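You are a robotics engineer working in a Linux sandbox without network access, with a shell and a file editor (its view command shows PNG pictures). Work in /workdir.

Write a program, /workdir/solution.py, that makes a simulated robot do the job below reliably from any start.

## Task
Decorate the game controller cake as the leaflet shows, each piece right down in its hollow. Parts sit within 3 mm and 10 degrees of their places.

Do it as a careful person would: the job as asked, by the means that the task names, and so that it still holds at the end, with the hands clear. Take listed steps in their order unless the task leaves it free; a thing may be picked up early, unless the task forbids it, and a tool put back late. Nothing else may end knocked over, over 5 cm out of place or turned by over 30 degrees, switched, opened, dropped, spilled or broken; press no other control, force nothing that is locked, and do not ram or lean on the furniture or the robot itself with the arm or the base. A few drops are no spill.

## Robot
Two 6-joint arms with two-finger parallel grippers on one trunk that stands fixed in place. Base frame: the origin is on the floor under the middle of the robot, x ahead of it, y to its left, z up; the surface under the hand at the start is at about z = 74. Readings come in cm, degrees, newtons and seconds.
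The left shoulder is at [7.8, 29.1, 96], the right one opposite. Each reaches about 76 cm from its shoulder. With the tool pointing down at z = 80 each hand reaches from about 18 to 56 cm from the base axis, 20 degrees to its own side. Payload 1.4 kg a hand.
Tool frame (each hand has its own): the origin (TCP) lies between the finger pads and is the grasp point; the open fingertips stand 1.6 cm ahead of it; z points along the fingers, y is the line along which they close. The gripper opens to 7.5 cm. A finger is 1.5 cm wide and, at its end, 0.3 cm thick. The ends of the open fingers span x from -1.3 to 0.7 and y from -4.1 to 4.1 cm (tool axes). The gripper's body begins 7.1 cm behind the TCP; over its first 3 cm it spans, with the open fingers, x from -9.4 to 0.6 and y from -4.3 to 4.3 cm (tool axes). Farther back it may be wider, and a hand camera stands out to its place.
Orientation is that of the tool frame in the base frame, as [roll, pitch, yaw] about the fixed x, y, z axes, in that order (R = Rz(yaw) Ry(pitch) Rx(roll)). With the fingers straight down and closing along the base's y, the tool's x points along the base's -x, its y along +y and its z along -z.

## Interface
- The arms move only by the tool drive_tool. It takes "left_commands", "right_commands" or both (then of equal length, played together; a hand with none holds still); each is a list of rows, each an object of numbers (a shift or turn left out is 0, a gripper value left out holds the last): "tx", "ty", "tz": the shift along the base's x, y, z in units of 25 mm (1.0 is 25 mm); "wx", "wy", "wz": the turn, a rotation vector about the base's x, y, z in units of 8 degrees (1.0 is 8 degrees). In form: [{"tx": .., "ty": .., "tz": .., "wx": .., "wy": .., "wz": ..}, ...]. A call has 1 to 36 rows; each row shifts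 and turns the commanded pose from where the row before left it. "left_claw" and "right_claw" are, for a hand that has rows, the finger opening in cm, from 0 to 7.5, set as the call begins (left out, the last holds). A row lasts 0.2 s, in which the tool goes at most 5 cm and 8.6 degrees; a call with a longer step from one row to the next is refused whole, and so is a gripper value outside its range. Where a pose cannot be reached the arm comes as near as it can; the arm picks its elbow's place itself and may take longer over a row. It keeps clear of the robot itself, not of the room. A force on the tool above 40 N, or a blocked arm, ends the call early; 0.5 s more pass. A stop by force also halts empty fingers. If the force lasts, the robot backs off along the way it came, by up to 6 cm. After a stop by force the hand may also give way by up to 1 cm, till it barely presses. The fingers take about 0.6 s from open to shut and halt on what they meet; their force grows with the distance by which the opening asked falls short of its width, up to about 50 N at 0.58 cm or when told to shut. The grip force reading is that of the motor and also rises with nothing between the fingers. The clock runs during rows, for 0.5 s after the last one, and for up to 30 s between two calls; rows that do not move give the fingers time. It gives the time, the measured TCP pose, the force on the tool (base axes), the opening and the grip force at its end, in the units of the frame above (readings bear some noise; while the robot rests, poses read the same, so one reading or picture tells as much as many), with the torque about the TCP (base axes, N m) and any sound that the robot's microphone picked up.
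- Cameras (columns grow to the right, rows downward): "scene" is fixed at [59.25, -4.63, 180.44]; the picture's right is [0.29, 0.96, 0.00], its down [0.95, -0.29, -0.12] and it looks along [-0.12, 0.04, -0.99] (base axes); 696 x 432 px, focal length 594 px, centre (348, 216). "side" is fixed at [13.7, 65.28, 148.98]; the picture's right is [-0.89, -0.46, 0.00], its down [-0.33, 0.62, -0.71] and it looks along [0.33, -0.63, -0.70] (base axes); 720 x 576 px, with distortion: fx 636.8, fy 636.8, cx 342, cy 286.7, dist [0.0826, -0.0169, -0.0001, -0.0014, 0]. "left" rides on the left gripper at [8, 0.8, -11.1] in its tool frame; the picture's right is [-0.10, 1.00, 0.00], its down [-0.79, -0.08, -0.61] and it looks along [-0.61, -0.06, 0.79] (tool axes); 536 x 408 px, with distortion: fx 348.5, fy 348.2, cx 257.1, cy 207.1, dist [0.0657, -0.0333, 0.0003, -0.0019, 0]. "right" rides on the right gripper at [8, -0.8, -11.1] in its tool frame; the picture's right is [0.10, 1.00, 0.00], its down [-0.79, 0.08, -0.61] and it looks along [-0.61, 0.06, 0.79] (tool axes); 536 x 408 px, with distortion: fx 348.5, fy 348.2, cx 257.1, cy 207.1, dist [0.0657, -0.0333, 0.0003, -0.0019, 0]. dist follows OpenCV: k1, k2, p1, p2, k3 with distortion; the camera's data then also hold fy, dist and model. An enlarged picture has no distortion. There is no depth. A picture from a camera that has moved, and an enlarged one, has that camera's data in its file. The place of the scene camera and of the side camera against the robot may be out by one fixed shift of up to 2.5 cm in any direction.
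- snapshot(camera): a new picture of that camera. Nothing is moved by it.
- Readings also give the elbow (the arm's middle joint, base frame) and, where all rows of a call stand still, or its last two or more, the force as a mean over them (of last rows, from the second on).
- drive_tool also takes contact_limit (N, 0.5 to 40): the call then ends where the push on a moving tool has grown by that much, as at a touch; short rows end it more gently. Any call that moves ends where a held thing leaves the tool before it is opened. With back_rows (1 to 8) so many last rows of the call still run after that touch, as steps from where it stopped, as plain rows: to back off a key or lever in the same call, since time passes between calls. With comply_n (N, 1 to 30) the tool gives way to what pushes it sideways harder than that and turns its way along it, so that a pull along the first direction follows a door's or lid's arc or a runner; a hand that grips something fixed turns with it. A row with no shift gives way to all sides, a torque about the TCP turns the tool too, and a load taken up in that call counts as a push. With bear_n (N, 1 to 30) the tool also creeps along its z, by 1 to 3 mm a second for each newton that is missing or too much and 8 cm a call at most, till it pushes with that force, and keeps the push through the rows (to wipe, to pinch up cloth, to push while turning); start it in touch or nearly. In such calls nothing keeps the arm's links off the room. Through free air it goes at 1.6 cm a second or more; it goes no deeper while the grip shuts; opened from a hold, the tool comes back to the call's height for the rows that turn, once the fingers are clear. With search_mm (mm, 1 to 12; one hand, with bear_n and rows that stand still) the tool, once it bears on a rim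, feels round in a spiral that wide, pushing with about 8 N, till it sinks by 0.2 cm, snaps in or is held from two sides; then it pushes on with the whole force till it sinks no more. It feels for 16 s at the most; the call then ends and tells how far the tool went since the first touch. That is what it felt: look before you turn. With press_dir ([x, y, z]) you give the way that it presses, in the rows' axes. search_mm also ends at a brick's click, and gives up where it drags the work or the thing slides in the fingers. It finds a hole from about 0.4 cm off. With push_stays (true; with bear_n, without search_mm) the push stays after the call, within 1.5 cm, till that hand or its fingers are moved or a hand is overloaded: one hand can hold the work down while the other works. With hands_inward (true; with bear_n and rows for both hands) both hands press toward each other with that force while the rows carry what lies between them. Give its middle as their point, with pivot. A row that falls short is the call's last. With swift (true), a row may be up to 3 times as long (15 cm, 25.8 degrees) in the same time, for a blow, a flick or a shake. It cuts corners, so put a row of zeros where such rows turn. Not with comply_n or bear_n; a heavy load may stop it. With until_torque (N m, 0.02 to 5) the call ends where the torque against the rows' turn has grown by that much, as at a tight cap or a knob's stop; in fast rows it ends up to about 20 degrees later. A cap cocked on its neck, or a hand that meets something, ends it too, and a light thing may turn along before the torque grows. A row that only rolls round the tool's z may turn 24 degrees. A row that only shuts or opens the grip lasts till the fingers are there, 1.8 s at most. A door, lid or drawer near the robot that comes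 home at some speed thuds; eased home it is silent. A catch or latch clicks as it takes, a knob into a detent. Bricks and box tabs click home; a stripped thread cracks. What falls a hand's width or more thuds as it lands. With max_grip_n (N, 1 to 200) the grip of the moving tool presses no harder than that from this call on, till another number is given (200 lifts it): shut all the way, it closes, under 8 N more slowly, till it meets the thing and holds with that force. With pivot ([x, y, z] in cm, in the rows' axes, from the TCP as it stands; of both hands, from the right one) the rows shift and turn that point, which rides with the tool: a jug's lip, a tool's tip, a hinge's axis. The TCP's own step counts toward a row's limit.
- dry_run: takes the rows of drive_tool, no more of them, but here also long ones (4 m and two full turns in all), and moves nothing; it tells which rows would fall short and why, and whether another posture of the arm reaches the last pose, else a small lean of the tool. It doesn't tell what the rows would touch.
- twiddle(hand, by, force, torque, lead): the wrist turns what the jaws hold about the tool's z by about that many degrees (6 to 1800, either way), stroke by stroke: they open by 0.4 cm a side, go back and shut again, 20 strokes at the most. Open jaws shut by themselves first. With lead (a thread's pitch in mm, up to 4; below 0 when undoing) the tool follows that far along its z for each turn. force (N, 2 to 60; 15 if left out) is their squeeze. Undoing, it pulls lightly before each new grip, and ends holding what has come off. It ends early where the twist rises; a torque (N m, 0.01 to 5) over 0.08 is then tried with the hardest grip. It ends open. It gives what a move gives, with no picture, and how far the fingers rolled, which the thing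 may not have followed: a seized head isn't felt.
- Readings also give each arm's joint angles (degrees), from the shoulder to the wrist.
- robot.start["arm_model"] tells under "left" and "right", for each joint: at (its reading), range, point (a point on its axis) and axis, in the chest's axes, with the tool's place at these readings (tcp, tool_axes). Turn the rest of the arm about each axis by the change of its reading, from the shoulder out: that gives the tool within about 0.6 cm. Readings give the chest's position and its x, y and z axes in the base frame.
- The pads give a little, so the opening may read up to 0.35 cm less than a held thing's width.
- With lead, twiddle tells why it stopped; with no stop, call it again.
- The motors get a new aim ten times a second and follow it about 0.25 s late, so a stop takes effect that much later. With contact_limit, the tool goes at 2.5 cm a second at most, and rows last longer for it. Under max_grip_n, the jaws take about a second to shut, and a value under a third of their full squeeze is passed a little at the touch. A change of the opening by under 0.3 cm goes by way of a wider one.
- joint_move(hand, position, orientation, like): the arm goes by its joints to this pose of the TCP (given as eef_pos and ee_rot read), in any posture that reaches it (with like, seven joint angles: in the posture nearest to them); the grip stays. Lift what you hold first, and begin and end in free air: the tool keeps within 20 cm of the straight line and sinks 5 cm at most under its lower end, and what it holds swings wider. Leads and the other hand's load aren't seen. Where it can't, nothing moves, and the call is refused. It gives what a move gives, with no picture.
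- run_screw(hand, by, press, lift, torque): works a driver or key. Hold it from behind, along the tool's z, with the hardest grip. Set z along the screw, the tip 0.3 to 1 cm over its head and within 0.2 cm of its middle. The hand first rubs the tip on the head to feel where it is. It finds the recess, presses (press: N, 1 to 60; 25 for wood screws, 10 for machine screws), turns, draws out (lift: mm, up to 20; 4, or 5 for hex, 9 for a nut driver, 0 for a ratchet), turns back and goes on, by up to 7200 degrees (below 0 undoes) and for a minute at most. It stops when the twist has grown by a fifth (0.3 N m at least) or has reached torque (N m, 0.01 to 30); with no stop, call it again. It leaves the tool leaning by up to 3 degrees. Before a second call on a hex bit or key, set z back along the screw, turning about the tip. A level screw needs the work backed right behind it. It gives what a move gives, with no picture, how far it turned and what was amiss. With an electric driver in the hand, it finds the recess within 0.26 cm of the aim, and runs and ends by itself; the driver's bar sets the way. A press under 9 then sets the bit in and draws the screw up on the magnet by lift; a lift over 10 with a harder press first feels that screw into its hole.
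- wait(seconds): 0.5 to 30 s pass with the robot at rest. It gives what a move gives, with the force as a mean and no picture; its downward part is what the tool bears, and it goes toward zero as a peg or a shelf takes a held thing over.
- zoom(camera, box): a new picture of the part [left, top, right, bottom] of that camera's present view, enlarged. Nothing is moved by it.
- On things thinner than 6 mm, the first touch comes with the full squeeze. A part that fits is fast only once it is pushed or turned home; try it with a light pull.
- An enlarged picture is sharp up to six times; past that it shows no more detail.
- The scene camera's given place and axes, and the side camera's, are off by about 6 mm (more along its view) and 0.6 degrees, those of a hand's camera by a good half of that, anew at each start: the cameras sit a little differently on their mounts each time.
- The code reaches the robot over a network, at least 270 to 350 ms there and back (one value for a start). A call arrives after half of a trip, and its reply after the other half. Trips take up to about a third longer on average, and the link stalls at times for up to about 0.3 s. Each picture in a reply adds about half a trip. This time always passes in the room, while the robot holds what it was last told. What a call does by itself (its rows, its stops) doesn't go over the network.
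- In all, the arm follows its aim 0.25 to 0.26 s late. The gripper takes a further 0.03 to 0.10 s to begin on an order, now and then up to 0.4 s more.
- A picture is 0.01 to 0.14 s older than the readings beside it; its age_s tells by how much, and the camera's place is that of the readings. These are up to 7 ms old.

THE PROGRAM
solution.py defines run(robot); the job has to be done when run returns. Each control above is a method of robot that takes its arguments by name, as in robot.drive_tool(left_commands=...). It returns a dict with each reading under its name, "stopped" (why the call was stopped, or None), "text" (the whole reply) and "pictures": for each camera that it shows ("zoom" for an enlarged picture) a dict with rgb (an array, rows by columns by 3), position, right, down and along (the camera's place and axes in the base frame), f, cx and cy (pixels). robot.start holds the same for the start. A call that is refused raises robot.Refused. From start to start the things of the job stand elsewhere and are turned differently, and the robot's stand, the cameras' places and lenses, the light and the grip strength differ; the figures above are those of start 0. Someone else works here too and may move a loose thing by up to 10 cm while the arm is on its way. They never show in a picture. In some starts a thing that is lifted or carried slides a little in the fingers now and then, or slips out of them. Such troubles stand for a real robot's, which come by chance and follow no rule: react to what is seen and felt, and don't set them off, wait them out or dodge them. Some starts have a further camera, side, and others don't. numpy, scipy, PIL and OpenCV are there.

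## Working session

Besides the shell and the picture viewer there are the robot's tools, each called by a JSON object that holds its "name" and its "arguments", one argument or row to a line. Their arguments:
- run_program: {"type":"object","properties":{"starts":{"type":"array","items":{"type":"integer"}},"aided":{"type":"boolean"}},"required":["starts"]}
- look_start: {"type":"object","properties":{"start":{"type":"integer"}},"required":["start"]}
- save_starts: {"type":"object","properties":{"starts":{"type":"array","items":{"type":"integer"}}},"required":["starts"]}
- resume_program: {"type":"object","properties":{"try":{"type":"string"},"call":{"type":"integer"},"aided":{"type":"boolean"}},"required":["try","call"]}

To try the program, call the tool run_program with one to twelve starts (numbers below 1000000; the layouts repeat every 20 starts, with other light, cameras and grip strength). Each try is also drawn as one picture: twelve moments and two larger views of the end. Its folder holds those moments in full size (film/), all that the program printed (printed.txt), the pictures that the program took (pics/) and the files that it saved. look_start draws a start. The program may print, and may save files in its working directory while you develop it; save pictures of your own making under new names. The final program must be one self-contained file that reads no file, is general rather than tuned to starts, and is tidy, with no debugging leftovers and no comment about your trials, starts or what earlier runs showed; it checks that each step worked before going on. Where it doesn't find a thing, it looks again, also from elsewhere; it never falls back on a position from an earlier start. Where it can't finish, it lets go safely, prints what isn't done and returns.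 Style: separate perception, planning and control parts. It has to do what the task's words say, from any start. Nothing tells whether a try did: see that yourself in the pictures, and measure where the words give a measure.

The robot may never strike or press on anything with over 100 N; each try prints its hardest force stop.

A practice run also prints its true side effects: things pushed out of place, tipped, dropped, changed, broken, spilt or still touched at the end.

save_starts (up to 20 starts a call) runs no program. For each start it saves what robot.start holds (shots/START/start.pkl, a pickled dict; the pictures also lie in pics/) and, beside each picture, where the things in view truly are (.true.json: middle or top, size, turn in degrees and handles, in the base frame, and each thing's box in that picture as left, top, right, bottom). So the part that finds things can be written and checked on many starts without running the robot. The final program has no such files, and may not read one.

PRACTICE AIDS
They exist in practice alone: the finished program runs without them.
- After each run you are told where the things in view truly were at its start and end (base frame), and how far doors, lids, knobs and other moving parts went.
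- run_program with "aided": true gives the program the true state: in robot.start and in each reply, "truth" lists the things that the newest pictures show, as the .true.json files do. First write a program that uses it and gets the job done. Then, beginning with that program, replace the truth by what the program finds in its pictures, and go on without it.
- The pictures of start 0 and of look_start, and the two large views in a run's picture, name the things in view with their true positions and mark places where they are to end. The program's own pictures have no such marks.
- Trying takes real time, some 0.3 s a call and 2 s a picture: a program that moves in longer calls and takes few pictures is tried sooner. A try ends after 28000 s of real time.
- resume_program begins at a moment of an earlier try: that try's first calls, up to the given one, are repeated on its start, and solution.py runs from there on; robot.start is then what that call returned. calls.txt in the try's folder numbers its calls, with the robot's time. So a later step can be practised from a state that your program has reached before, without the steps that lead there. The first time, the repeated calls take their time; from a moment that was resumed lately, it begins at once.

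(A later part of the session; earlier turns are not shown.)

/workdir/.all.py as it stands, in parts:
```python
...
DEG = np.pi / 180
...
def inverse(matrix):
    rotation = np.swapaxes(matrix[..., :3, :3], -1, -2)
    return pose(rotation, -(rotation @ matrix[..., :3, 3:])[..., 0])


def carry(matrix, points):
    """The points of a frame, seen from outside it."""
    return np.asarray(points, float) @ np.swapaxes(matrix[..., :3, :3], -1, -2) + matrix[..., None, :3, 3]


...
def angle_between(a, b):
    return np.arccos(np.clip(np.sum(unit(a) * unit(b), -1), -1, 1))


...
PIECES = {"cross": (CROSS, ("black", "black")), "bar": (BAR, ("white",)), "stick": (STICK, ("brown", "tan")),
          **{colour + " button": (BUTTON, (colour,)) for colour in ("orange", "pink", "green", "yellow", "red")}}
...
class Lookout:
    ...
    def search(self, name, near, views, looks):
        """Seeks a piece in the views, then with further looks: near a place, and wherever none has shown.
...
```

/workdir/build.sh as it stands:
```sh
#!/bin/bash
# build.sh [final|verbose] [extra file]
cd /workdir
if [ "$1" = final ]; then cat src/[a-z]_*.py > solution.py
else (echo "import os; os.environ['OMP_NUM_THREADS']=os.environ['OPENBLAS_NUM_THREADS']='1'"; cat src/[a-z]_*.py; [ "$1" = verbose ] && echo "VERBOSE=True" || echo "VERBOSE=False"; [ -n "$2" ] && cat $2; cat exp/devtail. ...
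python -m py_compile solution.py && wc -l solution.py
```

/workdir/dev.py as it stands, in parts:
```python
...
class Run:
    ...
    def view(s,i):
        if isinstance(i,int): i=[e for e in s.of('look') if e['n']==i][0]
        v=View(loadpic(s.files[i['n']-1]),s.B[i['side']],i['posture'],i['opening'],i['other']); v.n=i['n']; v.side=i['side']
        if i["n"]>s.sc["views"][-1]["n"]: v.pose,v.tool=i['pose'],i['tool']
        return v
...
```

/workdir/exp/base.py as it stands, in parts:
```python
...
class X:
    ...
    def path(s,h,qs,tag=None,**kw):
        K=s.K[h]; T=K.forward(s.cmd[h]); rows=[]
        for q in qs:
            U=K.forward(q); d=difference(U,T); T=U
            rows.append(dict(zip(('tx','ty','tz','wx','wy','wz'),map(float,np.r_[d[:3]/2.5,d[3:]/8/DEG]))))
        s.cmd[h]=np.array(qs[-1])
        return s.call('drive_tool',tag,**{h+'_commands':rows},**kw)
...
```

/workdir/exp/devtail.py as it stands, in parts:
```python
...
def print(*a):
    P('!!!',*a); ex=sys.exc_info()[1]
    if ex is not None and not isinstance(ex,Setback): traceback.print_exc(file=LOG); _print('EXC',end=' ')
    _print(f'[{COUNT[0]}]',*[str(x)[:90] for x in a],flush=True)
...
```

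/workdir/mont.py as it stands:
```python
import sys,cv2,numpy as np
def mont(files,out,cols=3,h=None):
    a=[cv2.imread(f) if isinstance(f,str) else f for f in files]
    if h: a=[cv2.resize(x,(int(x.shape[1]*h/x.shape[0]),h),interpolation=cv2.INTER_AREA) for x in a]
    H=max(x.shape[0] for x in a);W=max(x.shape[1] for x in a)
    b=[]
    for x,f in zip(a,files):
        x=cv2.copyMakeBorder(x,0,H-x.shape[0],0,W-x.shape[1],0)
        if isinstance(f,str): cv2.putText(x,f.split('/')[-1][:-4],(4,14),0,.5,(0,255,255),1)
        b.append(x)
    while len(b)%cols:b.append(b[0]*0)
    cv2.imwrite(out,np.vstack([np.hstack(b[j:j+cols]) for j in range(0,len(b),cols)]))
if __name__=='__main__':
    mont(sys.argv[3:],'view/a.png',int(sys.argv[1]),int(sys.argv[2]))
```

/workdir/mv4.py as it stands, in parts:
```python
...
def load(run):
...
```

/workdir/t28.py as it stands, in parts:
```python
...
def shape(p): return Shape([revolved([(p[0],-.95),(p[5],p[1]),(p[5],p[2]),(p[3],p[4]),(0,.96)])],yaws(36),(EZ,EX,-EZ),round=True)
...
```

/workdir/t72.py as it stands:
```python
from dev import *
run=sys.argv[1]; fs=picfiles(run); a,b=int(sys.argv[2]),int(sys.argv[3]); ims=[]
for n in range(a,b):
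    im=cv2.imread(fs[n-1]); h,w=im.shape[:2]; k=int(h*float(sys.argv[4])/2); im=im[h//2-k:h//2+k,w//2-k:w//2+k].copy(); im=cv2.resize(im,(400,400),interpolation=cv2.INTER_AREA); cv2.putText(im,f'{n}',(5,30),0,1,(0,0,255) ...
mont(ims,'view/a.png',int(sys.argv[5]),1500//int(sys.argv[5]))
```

View /workdir/view/a.png

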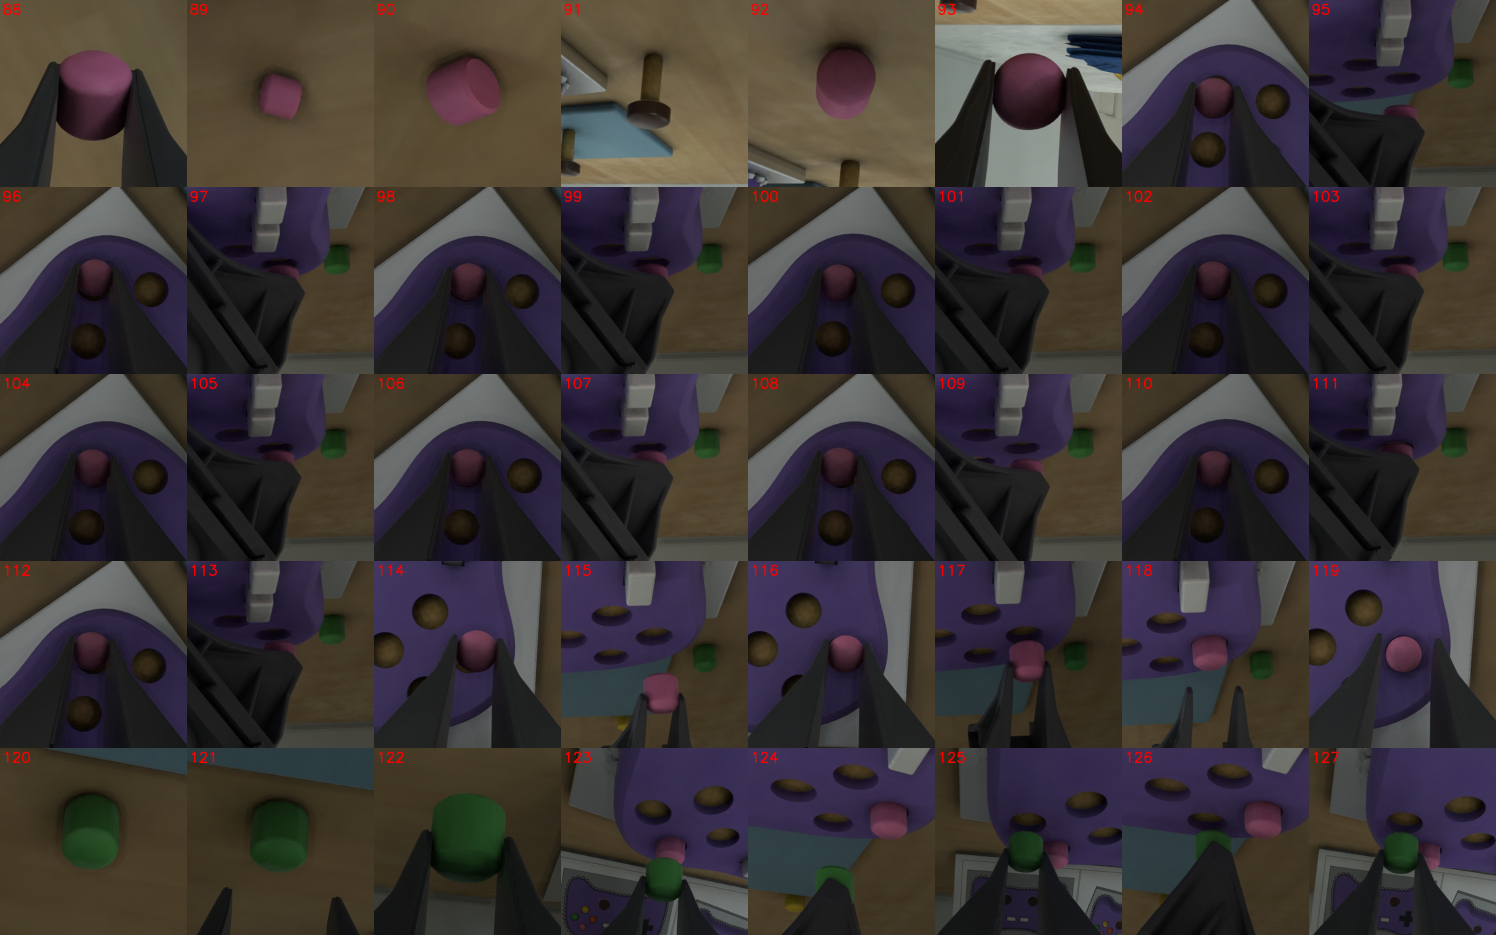

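```bash
cd /workdir && python t72.py runs/033_start122 92 132 1 8; cat > t73.py <<'E'
from dev import *
# how much of the held piece's lower half does the watcher see, and did it go in?
import re
rows=[]
for run in sorted(glob.glob('runs/02[5789]_*')+glob.glob('runs/032_*')):
    if not os.path.exists(run+'/ev.pkl'): continue
    ev=pickle.load(open(run+'/ev.pkl','rb'))['events']
    out={int(l.split('|')[0][1:]):'ENTERED' in l for l in open(run+'/log.txt') if 'ENTERED' in l or 'MISSED' in l}
    for k,e in ev:
        if k=='refit' and e['by']=='measure' and e['sights'][1]['view']['n'] in out:
            s=e['sights'][1]; v=s['view']; shape=PIECES[e['name']][0]
            n=len(s['hidden'])*8
            P=carry(inverse(v['pose'])@e['place'],shape.points); px=P[:,:2]/P[:,2:]*v['focal']+v['centre']
            rows.append((run[5:],v['n'],e['name'],out[v['n']],px,s['hidden'],v,e))
print(len(rows),len(rows[0][5])*8)
R=Run('runs/032_start103'); sh=R.view(rows[-1][1] if 0 else 100).gripper.shape; print(sh)
res=[]
for r,n,name,ok,px,hid,v,e in rows:
    h=np.unpackbits(hid)[:sh[0]*sh[1]].reshape(sh)>0
    m=np.zeros(sh,np.uint8); cv2.fillConvexPoly(m,cv2.convexHull(np.int32(px)),1)
    o=e['sights'][0]['view']['pose'][:3,3]; c=e['place'][:3,3]
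    res.append((1-h[m>0].mean(),ok,name,r,n,angle_between(c-o,c-v['pose'][:3,3])/DEG))
res.sort()
for lo,hi in((0,.1),(.1,.2),(.2,.3),(.3,.4),(.4,.6),(.6,1.1)):
    s=[x for x in res if lo<=x[0]<hi]; print(lo,hi,len(s),'missed',sum(not x[1] for x in s))
for lo,hi in((0,30),(30,45),(45,60),(60,75),(75,180)):
    s=[x for x in res if lo<=x[5]<hi]; print('angle',lo,hi,len(s),'missed',sum(not x[1] for x in s))
for x in res:
    if not x[1] or x[0]<.2: print('%.2f'%x[0],*x[1:5],'%.0f'%x[5])
E
python t73.py
```

```text
294 218688
(408, 536)
0 0.1 8 missed 1
0.1 0.2 27 missed 3
0.2 0.3 71 missed 4
0.3 0.4 56 missed 2
0.4 0.6 110 missed 4
0.6 1.1 22 missed 1
angle 0 30 0 missed 0
angle 30 45 1 missed 0
angle 45 60 12 missed 0
angle 60 75 91 missed 8
angle 75 180 190 missed 7
0.03 True orange button 028_start71 124 60
0.05 True orange button 029_start84 101 72
0.06 False yellow button 027_start64 122 63
0.06 True green button 029_start83 122 76
0.07 True green button 032_start103 124 78
0.07 True orange button 025_start79 101 60
0.08 True yellow button 027_start64 129 60
0.08 True green button 027_start64 172 71
0.11 True orange button 032_start119 113 61
0.12 True green button 032_start119 128 60
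0.12 True green button 027_start63 149 80
0.13 True green button 028_start76 147 77
0.13 True green button 025_start79 120 61
0.13 True yellow button 029_start83 111 78
0.14 True orange button 032_start111 126 70
0.15 True pink button 027_start63 125 71
0.15 False orange button 032_start111 122 70
0.15 True orange button 025_start69 80 75
0.16 True yellow button 028_start65 124 79
0.16 True orange button 032_start103 93 80
0.16 True pink button 029_start80 105 69
0.16 True orange button 027_start60 146 80
0.16 True pink button 029_start82 105 77
0.16 True orange button 032_start109 100 76
0.17 True pink button 032_start103 102 82
0.17 False orange button 032_start109 96 76
0.17 True bar 025_start75 62 74
0.17 True pink button 025_start79 84 87
0.18 True pink button 028_start74 99 83
0.18 True green button 029_start84 134 67
0.19 True yellow button 025_start75 115 72
0.19 True yellow button 032_start116 128 82
0.19 True orange button 027_start68 159 82
0.19 True orange button 028_start76 158 92
0.19 False green button 025_start73 78 90
0.23 False bar 027_start68 78 71
0.27 False orange button 028_start78 136 88
0.27 False orange button 032_start110 127 86
0.28 False pink button 029_start87 105 72
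0.34 False bar 029_start80 71 74
0.39 False bar 028_start78 75 72
0.47 False bar 028_start65 82 106
0.56 False bar 032_start110 88 109
0.57 False bar 025_start79 56 61
0.59 False bar 027_start63 99 74
0.67 False bar 032_start110 84 108
```

View /workdir/view/a.png

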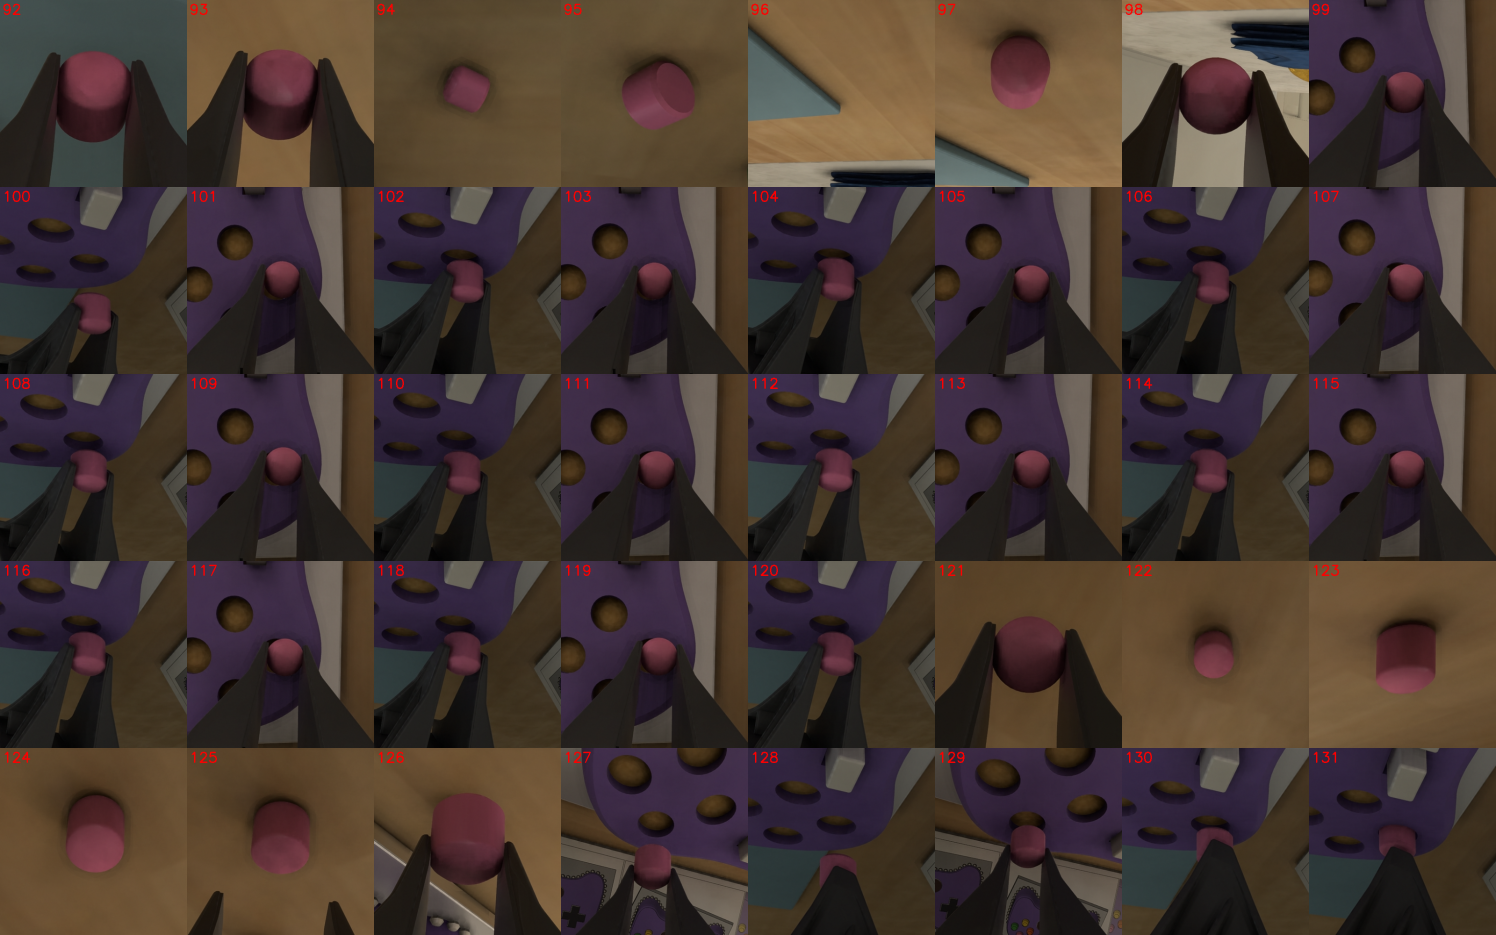

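```bash
cd /workdir && cp solution.py data/final_r33.py && ./build.sh dev
```

```text
2521 solution.py
```

{"name": "run_program", "arguments": {
  "starts": [122,120],
  "aided": true
}}

```text
start 122: the program ran to its end; ended at 1228 s after 635 calls; force stops 0; side effects: none; picture: runs/034_start122/film.png
truly, at the start (base frame, cm): controller cake middle [52.8, -1.9, 77.0], turned -88.0 degrees; pink sugar button middle [48.4, -21.5, 75.0], turned -162.0 degrees; green sugar button middle [37.9, 0.4, 75.0], turned -95.0 degrees; yellow sugar button middle [42.5, -25.8, 75.9], turned -133.0 degrees; orange sugar button middle [53.3, -44.1, 75.0], turned -149.0 degrees; sugar cross middle [42.6, 37.1, 74.9], turned 36.0 degrees; sugar bar middle [43.0, 25.9, 75.9], turned -161.0 degrees; chocolate thumb stick middle [62.5, 29.3, 76.4], turned 79.0 degrees; sugar bar middle [53.7, 18.7, 75.9], turned 111.0 degrees; chocolate thumb stick middle [62.5, 18.2, 76.4], turned 135.0 degrees; red sugar button middle [46.5, -35.5, 75.9], turned 90.0 degrees; button board middle [51.5, -31.5, 74.5], turned -90.0 degrees; folded blue t-shirt middle [49.2, 72.1, 77.1], turned -89.0 degrees; stick board middle [51.5, 24.5, 75.4], turned -90.0 degrees; folded navy t-shirt middle [49.5, 72.5, 75.0], turned -91.0 degrees
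truly, at the end (base frame, cm): controller cake middle [55.8, -1.6, 77.0], turned -89.0 degrees; pink sugar button middle [60.8, -10.3, 80.3], turned -107.0 degrees; green sugar button middle [58.4, -12.8, 80.3], turned -124.0 degrees; yellow sugar button middle [55.8, -10.4, 80.4], turned -120.0 degrees; orange sugar button middle [58.2, -7.8, 80.3], turned -118.0 degrees; sugar cross middle [57.9, 7.3, 80.3], turned 2.0 degrees; sugar bar middle [59.5, -3.4, 80.3], turned 90.0 degrees; chocolate thumb stick middle [53.5, -5.6, 80.4], turned 45.0 degrees; sugar bar middle [59.4, 0.6, 80.3], turned 91.0 degrees; chocolate thumb stick middle [53.3, 2.4, 80.4], turned 116.0 degrees; red sugar button middle [46.5, -35.5, 75.9], turned 90.0 degrees; button board middle [51.5, -31.5, 74.5], turned -90.0 degrees; stick board middle [51.5, 24.5, 75.4], turned -90.0 degrees
[173] All pieces are in place.

start 120: the program ran to its end; ended at 1066 s after 572 calls; force stops 0; side effects: none; picture: runs/034_start120/film.png
truly, at the start (base frame, cm): controller cake middle [52.2, 2.0, 77.0], turned -88.0 degrees; pink sugar button middle [48.4, -15.7, 75.0], turned -161.0 degrees; green sugar button middle [63.9, -20.9, 75.0], turned -156.0 degrees; yellow sugar button middle [58.1, -36.9, 75.0], turned 139.0 degrees; orange sugar button middle [37.9, -26.6, 75.0], turned 19.0 degrees; sugar cross middle [44.3, 38.8, 75.9], turned -108.0 degrees; sugar bar middle [38.4, 26.1, 74.9], turned 84.0 degrees; chocolate thumb stick middle [50.8, 26.9, 77.4], turned -21.0 degrees; sugar bar middle [36.5, 30.6, 74.9], turned -129.0 degrees; chocolate thumb stick middle [36.3, 15.3, 76.4], turned 73.0 degrees; red sugar button middle [46.5, -30.5, 75.9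], turned 90.0 degrees; button board middle [51.5, -26.5, 74.5], turned -90.0 degrees; stick board middle [52.4, 30.8, 75.4], turned -90.0 degrees
truly, at the end (base frame, cm): controller cake middle [52.2, 2.0, 77.0], turned -88.0 degrees; pink sugar button middle [57.4, -6.7, 80.3], turned -152.0 degrees; green sugar button middle [55.0, -9.1, 80.3], turned -143.0 degrees; yellow sugar button middle [52.5, -6.8, 80.4], turned -136.0 degrees; orange sugar button middle [54.8, -4.2, 80.3], turned 44.0 degrees; sugar cross middle [54.3, 10.9, 80.3], turned -88.0 degrees; sugar bar middle [55.9, 0.2, 80.3], turned 94.0 degrees; chocolate thumb stick middle [49.6, 6.0, 80.4], turned -43.0 degrees; sugar bar middle [55.7, 4.2, 80.3], turned -89.0 degrees; chocolate thumb stick middle [49.9, -2.0, 80.4], turned 112.0 degrees; red sugar button middle [46.5, -30.5, 75.9], turned 90.0 degrees; button board middle [51.5, -26.5, 74.5], turned -90.0 degrees; stick board middle [52.4, 30.8, 75.4], turned -90.0 degrees
[133] stick: the stick is no longer where it was
[169] All pieces are in place.
```

```bash
cd /workdir && cp data/final_r33.py solution.py; for r in runs/034_*; do echo "== $r"; grep -E "MISSED|SHORT|DRY|STOPPED|SOUND|NO VIEW|SEARCH|FOLLOW|CAKE MOVED|!!!|LAYOVER|UNCLEAR" $r/log.txt | cut -c1-220;  sed -n '/===== pink/,/seated. pink/p' $r/log.txt | cut -c1-150; done
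```

```text
== runs/034_start120
[89|237] dest [31.    0.   74.57] tilt 90 LAYOVER bend 70 lean -0
[133|375] !!! stick: the stick is no longer where it was
[145|408] SEARCH stick [37.71 15.12 76.05]
[169|485] !!! All pieces are in place.
[86|225] ===== pink button t 647 cpu 40 sim 500
[87|230]   aim_at [ 0.09 -0.15  0.08] [0.2 0.1 0. ] s [0.93] 156
[88|232]   aim_at [-0.01  0.03  0.  ] [-0.   0.1  0. ] s [0.93] 156
[88|234]     trim [ 0.23 -0.02  0.04] -> [-0.09  0.   -0.01]
[88|235]   shut right 1.91 lean -1 tips 0.64
[89|237]   check_hold [-0.    0.   -0.01] [ 0.   0.  -0.1] s [0.91] 87
[89|237] dest [31.    0.   74.57] tilt 90 LAYOVER bend 70 lean -0
[90|239]   check_hold [ 0.    0.01 -0.02] [-0.  -0.  -0.1] s [0.91] 86
[90|241]   pressed [-0.05 -0.12 -0.7 ]
[92|250] locate pink button [31.42 -0.05 74.65] tilt 90 s[0.87 0.9 ] clear el [62, 33] [0. 1.]
[93|254]   aim_at [0. 0. 0.] [0. 0. 0.] s [0.] 0
[94|256]   aim_at [-0.15  0.24  0.25] [ 0.3 -0.3  0.1] s [0.94] 151
[94|259]     trim [-0.18 -0.02 -0.21] -> [-0.11  0.13 -0.06]
[94|260]   shut right 1.85 lean 52 tips 0.66
[95|262]   check_hold [-0.02 -0.04 -0.03] [ 0.2 -0.1  0.2] s [0.95] 97
[95|262] dest [58.57 -7.13 80.18] tilt 0 IN bend 45 lean -39
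[97|266]   measure [-0.02 -0.    0.11] [0.5 0.5 0. ] s [0.72 0.77] 95
[97|266]     over seat [-0.04 -0.15  2.65] tilt 0.2 yaw -19.8
[97|273]     line_up [0.78 0.07 0.14] -> [ 0.01 -0.01 -0.01] 6
[99|275]   measure [ 0.01 -0.   -0.  ] [-0.1 -0.   0. ] s [0.87 0.85] 92
[99|275]     over seat [-0.01  0.21  1.26] tilt 0.3 yaw -20.7
[99|275]     line_up [-0.01  0.02  0.01] -> [-0.01  0.02  0.01] 0
[99|276]   dip 1.36 sunk [ 0.06 -0.03  0.34] F [3.6, 0.2, 0.0]
[99|278]   ENTERED [ 0.14 -0.17  0.59]
[101|282] seated? pink button [-0.03 -0.04  0.01] [-0.7 -0.3 -0.5] [0.9  0.92] 117
== runs/034_start122
[38|87] locate pink button [ 47.37 -23.    74.93] tilt 90 s[0.91 0.85] UNCLEAR el [56, 27] [0.  0.9]
[46|104] FOLLOW CAKE [ 3.02  0.22  0.    0.    0.   -0.  ]
[81|217] dest [27.25 -6.25 74.79] tilt 0 LAYOVER bend 116 lean 44
[96|268] dest [31.25  7.25 74.88] tilt 90 LAYOVER bend 50 lean 1
[110|332]   MISSED [-0.83 -0.15 -1.81]
[173|549] !!! All pieces are in place.
[93|256] ===== pink button t 758 cpu 50 sim 600
[94|260]   aim_at [-0.17  0.13  0.01] [ 0.3  0.1 -0. ] s [0.94] 157
[95|262]   aim_at [-0.    0.13 -0.03] [-0.2  0.   0.1] s [0.94] 156
[95|265]     trim [-0.26 -0.19 -0.26] -> [ 0.05  0.02 -0.08]
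[95|266]   shut right 1.9 lean 1 tips 0.64
[96|268]   check_hold [-0.01  0.04  0.09] [-0.4  0.1  0. ] s [0.91] 81
[96|268] dest [31.25  7.25 74.88] tilt 90 LAYOVER bend 50 lean 1
[97|270]   check_hold [ 0.    0.   -0.01] [ 0.3 -0.3  0. ] s [0.9] 82
[97|272]   pressed [-0.07 -0.15 -0.58]
[99|280] locate pink button [31.02  7.54 74.88] tilt 90 s[0.92 0.85] clear el [62, 27] [0. 1.]
[100|284]   aim_at [0. 0. 0.] [0. 0. 0.] s [0.] 0
[101|286]   aim_at [0.09 0.1  0.44] [ 0.6 -0.3 -0.4] s [0.93] 153
[101|288]     trim [-0.05 -0.18 -0.26] -> [ 0.08  0.11 -0.  ]
[101|289]   shut right 1.86 lean 52 tips 0.73
[102|291]   check_hold [-0.04 -0.06  0.07] [-0.3  0.2 -0. ] s [0.95] 96
[102|291] dest [ 60.47 -12.1   80.49] tilt 0 IN bend 36 lean -38
[104|297]   measure [-0.01 -0.    0.07] [ 0.2  0.  -0. ] s [0.91 0.79] 94
[104|297]     over seat [-0.15  0.57  3.33] tilt 1.2 yaw -10.1
[104|304]     line_up [ 0.12 -0.1  -0.15] -> [ 0.15 -0.02 -0.02] 6
[106|306]   measure [0.   0.   0.04] [-0.  0.  0.] s [0.89 0.84] 89
[106|306]     over seat [-0.19  0.03  1.31] tilt 0.7 yaw -8.4
[106|313]     line_up [ 0.12 -0.17 -0.18] -> [ 0.07 -0.01  0.38] 6
[108|315]   measure [-0.02 -0.    0.16] [0.5 0.2 0. ] s [0.9  0.66] 85
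[108|315]     over seat [0.12 0.5  1.71] tilt 2.6 yaw -9.4
[108|318]     line_up [-0.11  0.2   0.18] -> [ 0.02 -0.04 -0.02] 3
[110|320]   measure [-0.    0.01  0.01] [1.2 0.3 0. ] s [0.78 0.82] 89
[110|320]     over seat [-0.04  0.07  0.96] tilt 0.3 yaw -8.4
[110|327]     line_up [ 0.03 -0.03 -0.04] -> [ 0.07  0.01 -0.02] 6
[110|328]   dip 1.00 sunk [ 0.07 -0.02  0.28] F [-2.3, -0.4, 0.0]
[110|332]   dip -0.41 sunk [-0.83 -0.15 -1.81] F [-13.0, -1.1, 1.3]
[110|332]   MISSED [-0.83 -0.15 -1.81]
[112|334]   measure [-0.01 -0.01  0.04] [-0.8  0.3  0. ] s [0.9  0.84] 91
[112|334]     over seat [-0.19  0.8   2.64] tilt 1.8 yaw -9.2
[112|341]     line_up [-0.13 -0.1   0.54] -> [ 0.01  0.02 -0.  ] 6
[114|343]   measure [-0.01 -0.    0.04] [ 0.3  0.5 -0.1] s [0.87 0.85] 87
[114|343]     over seat [-0.11  0.16  1.38] tilt 0.8 yaw -5.8
[114|350]     line_up [-0.02 -0.1  -0.1 ] -> [-0.03 -0.08 -0.06] 6
[116|352]   measure [0.01 0.02 0.05] [ 1.6 -0.2  0. ] s [0.86 0.74] 87
[116|352]     over seat [-0.02 -0.15  0.5 ] tilt 2.1 yaw -4.6
[116|359]     line_up [ 0.04 -0.07 -0.05] -> [0.21 0.01 0.03] 6
[118|361]   measure [-0.02  0.01  0.07] [1.4 0.2 0.1] s [0.85 0.82] 87
[118|361]     over seat [ 0.08 -0.17  0.8 ] tilt 2.2 yaw -6.9
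[118|368]     line_up [ 0.01  0.01 -0.6 ] -> [-0.03 -0.02  0.03] 6
[118|369]   dip 0.72 sunk [ 0.12 -0.05  0.37] F [-7.1, -0.1, -0.1]
[118|371]   ENTERED [ 0.1  -0.06  0.52]
[120|375] seated? pink button [-0.08 -0.06 -0.02] [-0.7 -0.8  0.1] [0.89 0.93] 128
```

```bash
cd /workdir && cat > t74.py <<'E'
import re,glob,numpy as np
rows=[]
for f in sorted(glob.glob('runs/02[345789]_*/log.txt')+glob.glob('runs/03[24-9]*/log.txt')):
    cur=None
    for l in open(f):
        if '=====' in l: name=l.split('===== ')[1].split(' t ')[0].split()[-1]
        m=re.search(r'dest \[(.*?)\].* IN bend (-?\d+) lean (-?\d+)',l)
        if m: cur=dict(f=f.split('/')[1],n=l.split('|')[0][1:],name=name,bend=int(m[2]),lean=int(m[3]),moves=0,looks=0,miss=0,ok=0,x=float(m[1].split()[0])); rows.append(cur)
        if cur:
            if 'line_up' in l: cur['moves']+=int(l.split()[-1]); cur['looks']+=1
            cur['miss']+='MISSED' in l; cur['ok']+='ENTERED' in l
for lo,hi in((0,40),(40,46),(46,52),(52,60),(60,70),(70,85),(85,100),(100,180)):
    s=[r for r in rows if lo<=r['bend']<hi]
    if s: print('bend',lo,hi,len(s),'with miss',sum(r['miss']>0 for r in s),'misses',sum(r['miss'] for r in s),'moves %.1f looks %.1f'%(np.mean([r['moves'] for r in s]),np.mean([r['looks'] for r in s])))
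for lo,hi in((-60,-25),(-25,-5),(-5,10),(10,25),(25,35),(35,60)):
    s=[r for r in rows if lo<=r['lean']<hi]
    if s: print('lean',lo,hi,len(s),'with miss',sum(r['miss']>0 for r in s),'misses',sum(r['miss'] for r in s),'moves %.1f looks %.1f'%(np.mean([r['moves'] for r in s]),np.mean([r['looks'] for r in s])))
for r in rows:
    if r['bend']<60 or r['miss']: print(*r.values())
E
python t74.py
```

```text
bend 0 40 22 with miss 4 misses 5 moves 12.8 looks 3.5
bend 40 46 48 with miss 3 misses 3 moves 7.7 looks 2.7
bend 46 52 87 with miss 3 misses 3 moves 7.1 looks 2.7
bend 52 60 98 with miss 5 misses 6 moves 5.8 looks 2.7
bend 60 70 75 with miss 1 misses 1 moves 6.0 looks 2.4
bend 70 85 44 with miss 2 misses 2 moves 5.1 looks 2.6
bend 85 100 21 with miss 0 misses 0 moves 4.8 looks 2.1
bend 100 180 12 with miss 0 misses 0 moves 4.8 looks 2.4
lean -60 -25 26 with miss 4 misses 4 moves 9.9 looks 3.0
lean -25 -5 6 with miss 1 misses 1 moves 5.2 looks 2.7
lean -5 10 56 with miss 2 misses 2 moves 6.1 looks 2.5
lean 10 25 105 with miss 3 misses 3 moves 6.3 looks 2.6
lean 25 35 148 with miss 3 misses 4 moves 6.2 looks 2.6
lean 35 60 66 with miss 5 misses 6 moves 6.9 looks 2.7
023_start42 43 cross 54 30 4 2 0 1 54.84
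023_start42 52 bar 36 36 12 4 0 1 56.04
023_start42 65 bar 30 40 41 10 2 1 56.04
023_start42 102 button 47 24 8 3 0 1 57.34
023_start42 113 button 53 24 3 2 0 1 54.84
023_start42 122 button 59 23 10 3 0 1 54.83
023_start42 133 button 45 1 13 3 0 1 52.34
023_start42 153 stick 45 32 6 2 0 1 50.04
023_start44 43 cross 30 45 11 3 0 1 53.9
023_start44 56 bar 44 45 14 4 0 1 47.0
023_start44 69 bar 44 36 8 3 0 1 43.07
023_start44 126 stick 54 38 3 2 0 1 50.12
023_start44 138 stick 55 23 6 3 0 1 42.27
023_start54 95 bar 58 -1 10 4 0 1 49.89
023_start54 108 bar 48 46 9 4 0 1 48.6
023_start54 147 button 57 0 7 3 0 1 50.14
023_start54 185 stick 58 38 2 2 0 1 42.28
023_start56 108 button 51 1 11 4 0 1 45.04
024_start43 43 cross 44 30 14 4 0 1 55.16
024_start43 56 bar 53 23 4 2 0 1 48.4
024_start43 65 bar 55 16 3 2 0 1 44.4
024_start43 83 button 49 -1 7 2 0 1 37.64
024_start43 92 button 56 -2 5 2 0 1 37.49
024_start43 101 button 49 0 13 5 1 1 35.07
024_start45 52 bar 51 23 5 2 0 1 50.73
024_start45 61 bar 52 -15 2 2 0 1 50.7
024_start46 45 cross 51 30 16 4 0 1 54.34
024_start46 58 bar 50 29 2 2 0 1 55.88
024_start48 44 cross 50 15 6 3 0 1 53.56
024_start48 55 bar 49 24 6 3 0 1 54.73
024_start48 66 bar 51 29 5 3 0 1 54.71
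024_start48 77 button 48 31 4 2 0 1 55.98
024_start48 86 button 50 31 1 2 0 1 53.49
024_start48 95 button 46 23 13 4 0 1 53.47
024_start48 108 button 59 27 6 2 0 1 50.98
024_start51 43 cross 54 38 4 2 0 1 54.84
024_start51 52 bar 48 28 6 3 0 1 56.02
024_start51 75 bar 40 21 5 2 0 1 56.0
024_start51 84 button 57 25 7 3 0 1 57.28
024_start51 128 stick 54 31 6 3 0 1 50.02
024_start52 44 cross 44 30 9 3 0 1 55.35
024_start52 55 bar 40 28 7 2 0 1 56.29
024_start52 70 bar 41 -28 3 2 0 1 56.14
024_start52 79 button 57 25 3 2 0 1 57.18
024_start52 121 stick 57 31 4 2 0 1 50.37
024_start54 49 cross 46 22 1 2 0 1 54.97
024_start54 58 bar 33 36 19 4 0 1 56.43
024_start54 71 bar 46 36 9 3 0 1 56.33
024_start54 82 button 54 31 3 2 0 1 57.89
024_start54 91 button 54 24 1 2 0 1 55.45
024_start54 100 button 56 31 2 2 0 1 55.33
024_start54 118 stick 53 31 8 3 0 1 50.48
024_start54 134 stick 48 -29 47 8 1 1 50.29
025_start66 43 cross 50 30 9 3 0 1 54.42
025_start66 54 bar 49 29 6 2 0 1 55.94
025_start66 75 bar 42 30 14 4 0 1 55.82
025_start66 88 button 51 25 2 2 0 1 57.44
025_start66 119 button 46 0 5 3 0 1 52.44
025_start66 130 stick 54 16 9 3 0 1 50.0
025_start69 72 button 43 0 13 4 0 1 33.62
025_start69 119 button 47 0 13 3 0 1 28.68
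025_start73 52 bar 53 23 7 4 0 1 42.28
025_start73 65 bar 55 18 3 2 0 1 38.38
025_start73 74 button 76 37 10 4 1 1 51.61
025_start73 127 stick 53 24 14 3 0 1 37.75
025_start75 47 cross 49 22 4 2 0 1 53.95
025_start75 56 bar 40 35 8 3 0 1 55.52
025_start75 67 bar 39 45 6 3 0 1 55.38
025_start75 78 button 58 32 2 2 0 1 57.06
025_start75 87 button 56 23 6 3 0 1 54.65
025_start75 98 button 51 26 11 3 0 1 54.47
025_start75 126 stick 55 -30 3 2 0 1 49.6
025_start77 43 cross 52 15 10 4 0 1 53.39
025_start77 56 bar 52 29 5 3 0 1 54.9
025_start77 85 bar 49 22 7 3 0 1 54.79
025_start77 96 button 52 36 10 3 0 1 56.39
025_start77 113 button 56 29 6 3 0 1 53.97
025_start77 124 button 47 31 4 2 0 1 53.82
025_start77 133 button 49 24 7 3 0 1 51.4
025_start77 153 stick 50 8 3 2 0 1 48.73
025_start79 43 cross 48 15 1 2 0 1 54.69
025_start79 52 bar 41 -23 5 4 1 1 55.73
025_start79 65 bar 34 38 7 4 0 1 55.63
025_start79 78 button 47 36 4 3 0 1 56.77
025_start79 95 button 43 -37 8 3 0 1 54.33
025_start79 112 button 43 -38 13 4 0 1 54.21
025_start79 125 button 56 31 6 3 0 1 51.77
025_start79 145 stick 50 15 4 2 0 1 49.59
027_start60 61 cross 44 22 2 2 0 1 55.7
027_start60 76 bar 37 42 0 0 0 0 61.29
027_start60 79 bar 52 42 2 2 0 1 57.12
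027_start60 88 bar 44 32 4 2 0 1 57.04
027_start60 115 button 39 -38 2 2 0 1 58.55
027_start60 142 button 52 30 4 2 0 1 55.99
027_start60 164 stick 55 31 9 4 0 1 51.13
027_start60 193 stick 59 23 10 3 0 1 50.93
027_start62 58 cross 54 30 6 2 0 1 54.9
027_start62 67 bar 38 36 12 3 0 1 56.09
027_start62 78 bar 39 43 6 2 0 1 56.09
027_start62 98 button 46 24 7 2 0 1 57.39
027_start62 107 button 46 -1 0 0 0 0 52.85
027_start62 115 button 55 25 11 3 0 1 54.99
027_start62 126 button 47 0 0 0 0 0 54.01
027_start62 129 button 38 0 19 4 0 1 54.94
027_start62 157 button 45 0 3 2 0 1 52.44
027_start62 166 stick 57 37 1 2 0 1 50.13
027_start63 61 cross 43 30 8 3 0 1 55.11
027_start63 72 bar 50 17 0 0 0 0 47.86
027_start63 75 bar 48 20 6 3 0 1 48.51
027_start63 91 bar 58 18 15 6 1 1 44.51
027_start63 121 button 50 0 3 2 0 1 37.75
027_start63 130 button 45 -1 0 0 0 0 39.97
027_start63 133 button 59 -6 4 2 0 1 38.24
027_start63 145 button 56 4 1 2 0 1 35.17
027_start63 171 stick 54 -30 5 3 0 1 42.31
027_start64 58 cross 30 45 18 4 0 1 57.45
027_start64 71 bar 42 36 6 2 0 1 50.55
027_start64 80 bar 42 29 0 0 0 0 50.42
027_start64 83 bar 49 29 1 2 0 1 46.68
027_start64 116 button 59 -38 5 3 1 0 40.7
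027_start64 177 stick 55 31 0 0 0 0 50.49
027_start64 180 stick 45 31 2 2 0 1 53.21
027_start68 58 cross 47 14 4 2 0 1 53.63
027_start68 67 bar 43 28 0 0 0 0 59.83
027_start68 70 bar 77 40 14 6 1 1 55.07
027_start68 130 bar 49 29 7 3 0 1 55.04
027_start68 141 button 38 38 0 0 0 0 60.17
027_start68 153 button 51 31 9 3 0 1 53.57
027_start68 164 button 43 22 19 4 0 1 53.55
027_start68 177 button 56 27 4 2 0 1 51.06
028_start65 67 bar 50 24 6 2 0 1 50.74
028_start65 76 bar 40 23 10 5 1 1 50.72
028_start71 58 cross 56 39 5 2 0 1 54.87
028_start71 67 bar 51 29 6 3 0 1 56.05
028_start71 90 bar 44 22 6 3 0 1 56.04
028_start71 101 button 58 25 11 4 0 1 57.32
028_start71 147 stick 55 31 1 2 0 1 50.06
028_start72 59 cross 42 30 10 3 0 1 55.55
028_start72 70 bar 39 28 6 3 0 1 56.46
028_start72 87 bar 58 32 7 3 0 1 56.3
028_start72 98 button 55 25 2 2 0 1 57.31
028_start72 150 stick 57 31 3 2 0 1 50.55
028_start74 64 cross 45 23 3 2 0 1 55.0
028_start74 73 bar 33 36 5 2 0 1 56.44
028_start74 82 bar 48 35 10 3 0 1 56.35
028_start74 93 button 54 31 9 3 0 1 57.9
028_start74 104 button 52 23 4 2 0 1 55.45
028_start74 113 button 56 31 3 2 0 1 55.34
028_start74 133 stick 53 31 3 2 0 1 50.49
028_start74 142 stick 58 23 9 3 0 1 50.31
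028_start76 121 bar 50 9 11 3 0 1 44.68
028_start76 152 button 55 -1 8 3 0 1 44.81
028_start78 58 cross 51 22 7 2 0 1 54.89
028_start78 67 bar 37 35 31 6 1 1 56.68
028_start78 84 bar 41 29 5 2 0 1 56.46
028_start78 93 button 47 31 4 3 0 1 58.35
028_start78 119 button 58 30 3 2 0 1 55.99
028_start78 128 button 53 31 18 6 1 1 55.72
028_start78 145 button 51 23 17 4 0 1 53.36
028_start78 158 stick 51 24 7 3 0 1 50.8
028_start81 58 cross 48 36 2 2 0 1 49.97
028_start81 67 bar 47 23 20 4 0 1 48.64
028_start81 80 bar 47 16 3 2 0 1 48.56
028_start81 95 button 45 0 11 3 0 1 52.13
028_start81 117 button 49 45 1 2 0 1 49.58
028_start81 126 button 50 37 1 2 0 1 47.13
028_start81 135 stick 47 31 5 3 0 1 54.68
028_start81 146 stick 49 23 6 2 0 1 54.52
029_start80 58 cross 47 23 1 2 0 1 55.64
029_start80 67 bar 37 36 9 5 1 1 57.02
029_start80 82 bar 50 35 10 4 0 1 56.95
029_start80 101 button 33 -38 7 2 0 1 58.43
029_start80 119 button 54 31 8 3 0 1 55.89
029_start80 139 stick 57 31 12 4 0 1 51.05
029_start82 58 cross 51 29 2 2 0 1 54.99
029_start82 67 bar 37 35 4 2 0 1 56.19
029_start82 76 bar 36 42 6 3 0 1 56.19
029_start82 99 button 49 25 5 3 0 1 57.49
029_start82 125 button 53 24 5 2 0 1 54.99
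029_start82 134 button 58 23 4 3 0 1 54.99
029_start82 145 button 44 1 6 2 0 1 52.49
029_start82 165 stick 47 32 6 3 0 1 50.19
029_start83 58 cross 44 30 4 2 0 1 55.26
029_start83 67 bar 56 25 1 2 0 1 48.5
029_start83 76 bar 58 17 3 2 0 1 44.5
029_start83 98 button 50 0 1 2 0 1 37.75
029_start83 107 button 52 -1 3 2 0 1 37.59
029_start83 116 button 51 1 7 3 0 1 35.17
029_start84 77 bar 44 45 8 3 0 1 46.88
029_start84 88 bar 45 37 4 2 0 1 42.95
029_start84 139 stick 55 39 3 3 0 1 49.98
029_start84 150 stick 56 24 6 2 0 1 42.13
029_start87 62 cross 47 22 15 4 0 1 54.51
029_start87 75 bar 42 31 7 3 0 1 55.45
029_start87 86 bar 38 35 16 4 0 1 55.3
029_start87 99 button 58 30 15 5 1 1 56.34
029_start87 114 button 54 25 7 3 0 1 53.94
029_start87 125 button 59 23 15 4 0 1 53.75
029_start87 158 stick 59 31 2 2 0 1 49.23
029_start88 59 cross 50 15 9 3 0 1 53.58
029_start88 70 bar 48 23 7 3 0 1 54.74
029_start88 81 bar 51 29 9 4 0 1 54.72
029_start88 94 button 47 31 15 4 0 1 55.98
029_start88 107 button 51 31 12 3 0 1 53.49
029_start88 118 button 46 23 5 2 0 1 53.47
029_start88 127 button 57 27 19 4 0 1 50.98
029_start90 60 cross 52 15 2 2 0 1 51.68
029_start90 69 bar 40 28 17 4 0 1 54.06
029_start90 82 bar 58 30 1 2 0 1 53.62
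029_start90 91 button 52 31 7 2 0 1 56.1
029_start90 100 button 53 24 4 3 0 1 53.89
029_start90 111 button 53 30 2 2 0 1 53.34
032_start103 58 cross 43 30 3 2 0 1 55.2
032_start103 67 bar 53 24 5 3 0 1 48.44
032_start103 78 bar 56 16 1 2 0 1 44.45
032_start103 87 button 58 -10 9 3 0 1 40.11
032_start103 98 button 51 1 6 2 0 1 37.7
032_start103 107 button 53 -1 11 3 0 1 37.52
032_start103 118 button 50 0 5 3 0 1 35.11
032_start109 90 button 44 0 10 5 1 1 33.63
032_start109 135 button 48 0 7 2 0 1 28.69
032_start110 58 cross 51 8 3 2 0 1 48.99
032_start110 67 bar 46 29 9 3 0 1 51.38
032_start110 78 bar 57 29 15 7 2 1 50.94
032_start110 97 button 46 24 5 3 0 1 53.43
032_start110 119 button 51 23 27 6 1 1 50.67
032_start111 58 cross 55 38 3 2 0 1 54.78
032_start111 67 bar 47 27 16 4 0 1 55.97
032_start111 86 bar 47 24 7 2 0 1 55.97
032_start111 95 button 56 25 16 4 0 1 57.25
032_start111 114 button 62 -38 28 6 1 1 54.76
032_start111 151 stick 53 31 6 3 0 1 49.98
032_start116 58 cross 59 -1 3 2 0 1 42.57
032_start116 84 bar 49 7 8 3 0 1 44.83
032_start116 115 button 51 0 3 2 0 1 44.96
032_start116 133 stick 57 14 3 2 0 1 39.86
032_start119 59 cross 49 15 1 2 0 1 54.6
032_start119 68 bar 40 -22 10 3 0 1 55.67
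032_start119 79 bar 41 44 5 2 0 1 55.59
032_start119 88 button 47 37 6 3 0 1 56.75
032_start119 105 button 44 -38 14 4 0 1 54.3
032_start119 124 button 41 -38 6 2 0 1 54.2
032_start119 133 button 54 31 6 3 0 1 51.75
032_start119 153 stick 48 15 4 2 0 1 49.55
034_start120 58 cross 46 22 5 3 0 1 55.79
034_start120 69 bar 41 37 13 3 0 1 57.16
034_start120 80 bar 53 37 2 2 0 1 57.09
034_start120 95 button 45 -39 6 2 0 1 58.57
034_start120 117 button 53 31 1 2 0 1 56.03
034_start120 159 stick 58 22 11 3 0 1 51.06
034_start122 59 cross 40 30 13 3 0 1 58.05
034_start122 70 bar 40 43 9 3 0 1 59.22
034_start122 87 bar 56 41 2 2 0 1 59.2
034_start122 102 button 36 -38 45 8 1 1 60.47
034_start122 123 button 55 30 10 4 0 1 57.98
034_start122 136 button 45 23 6 2 0 1 57.95
034_start122 156 stick 54 30 3 2 0 1 53.22
034_start122 165 stick 48 38 6 2 0 1 53.19
```

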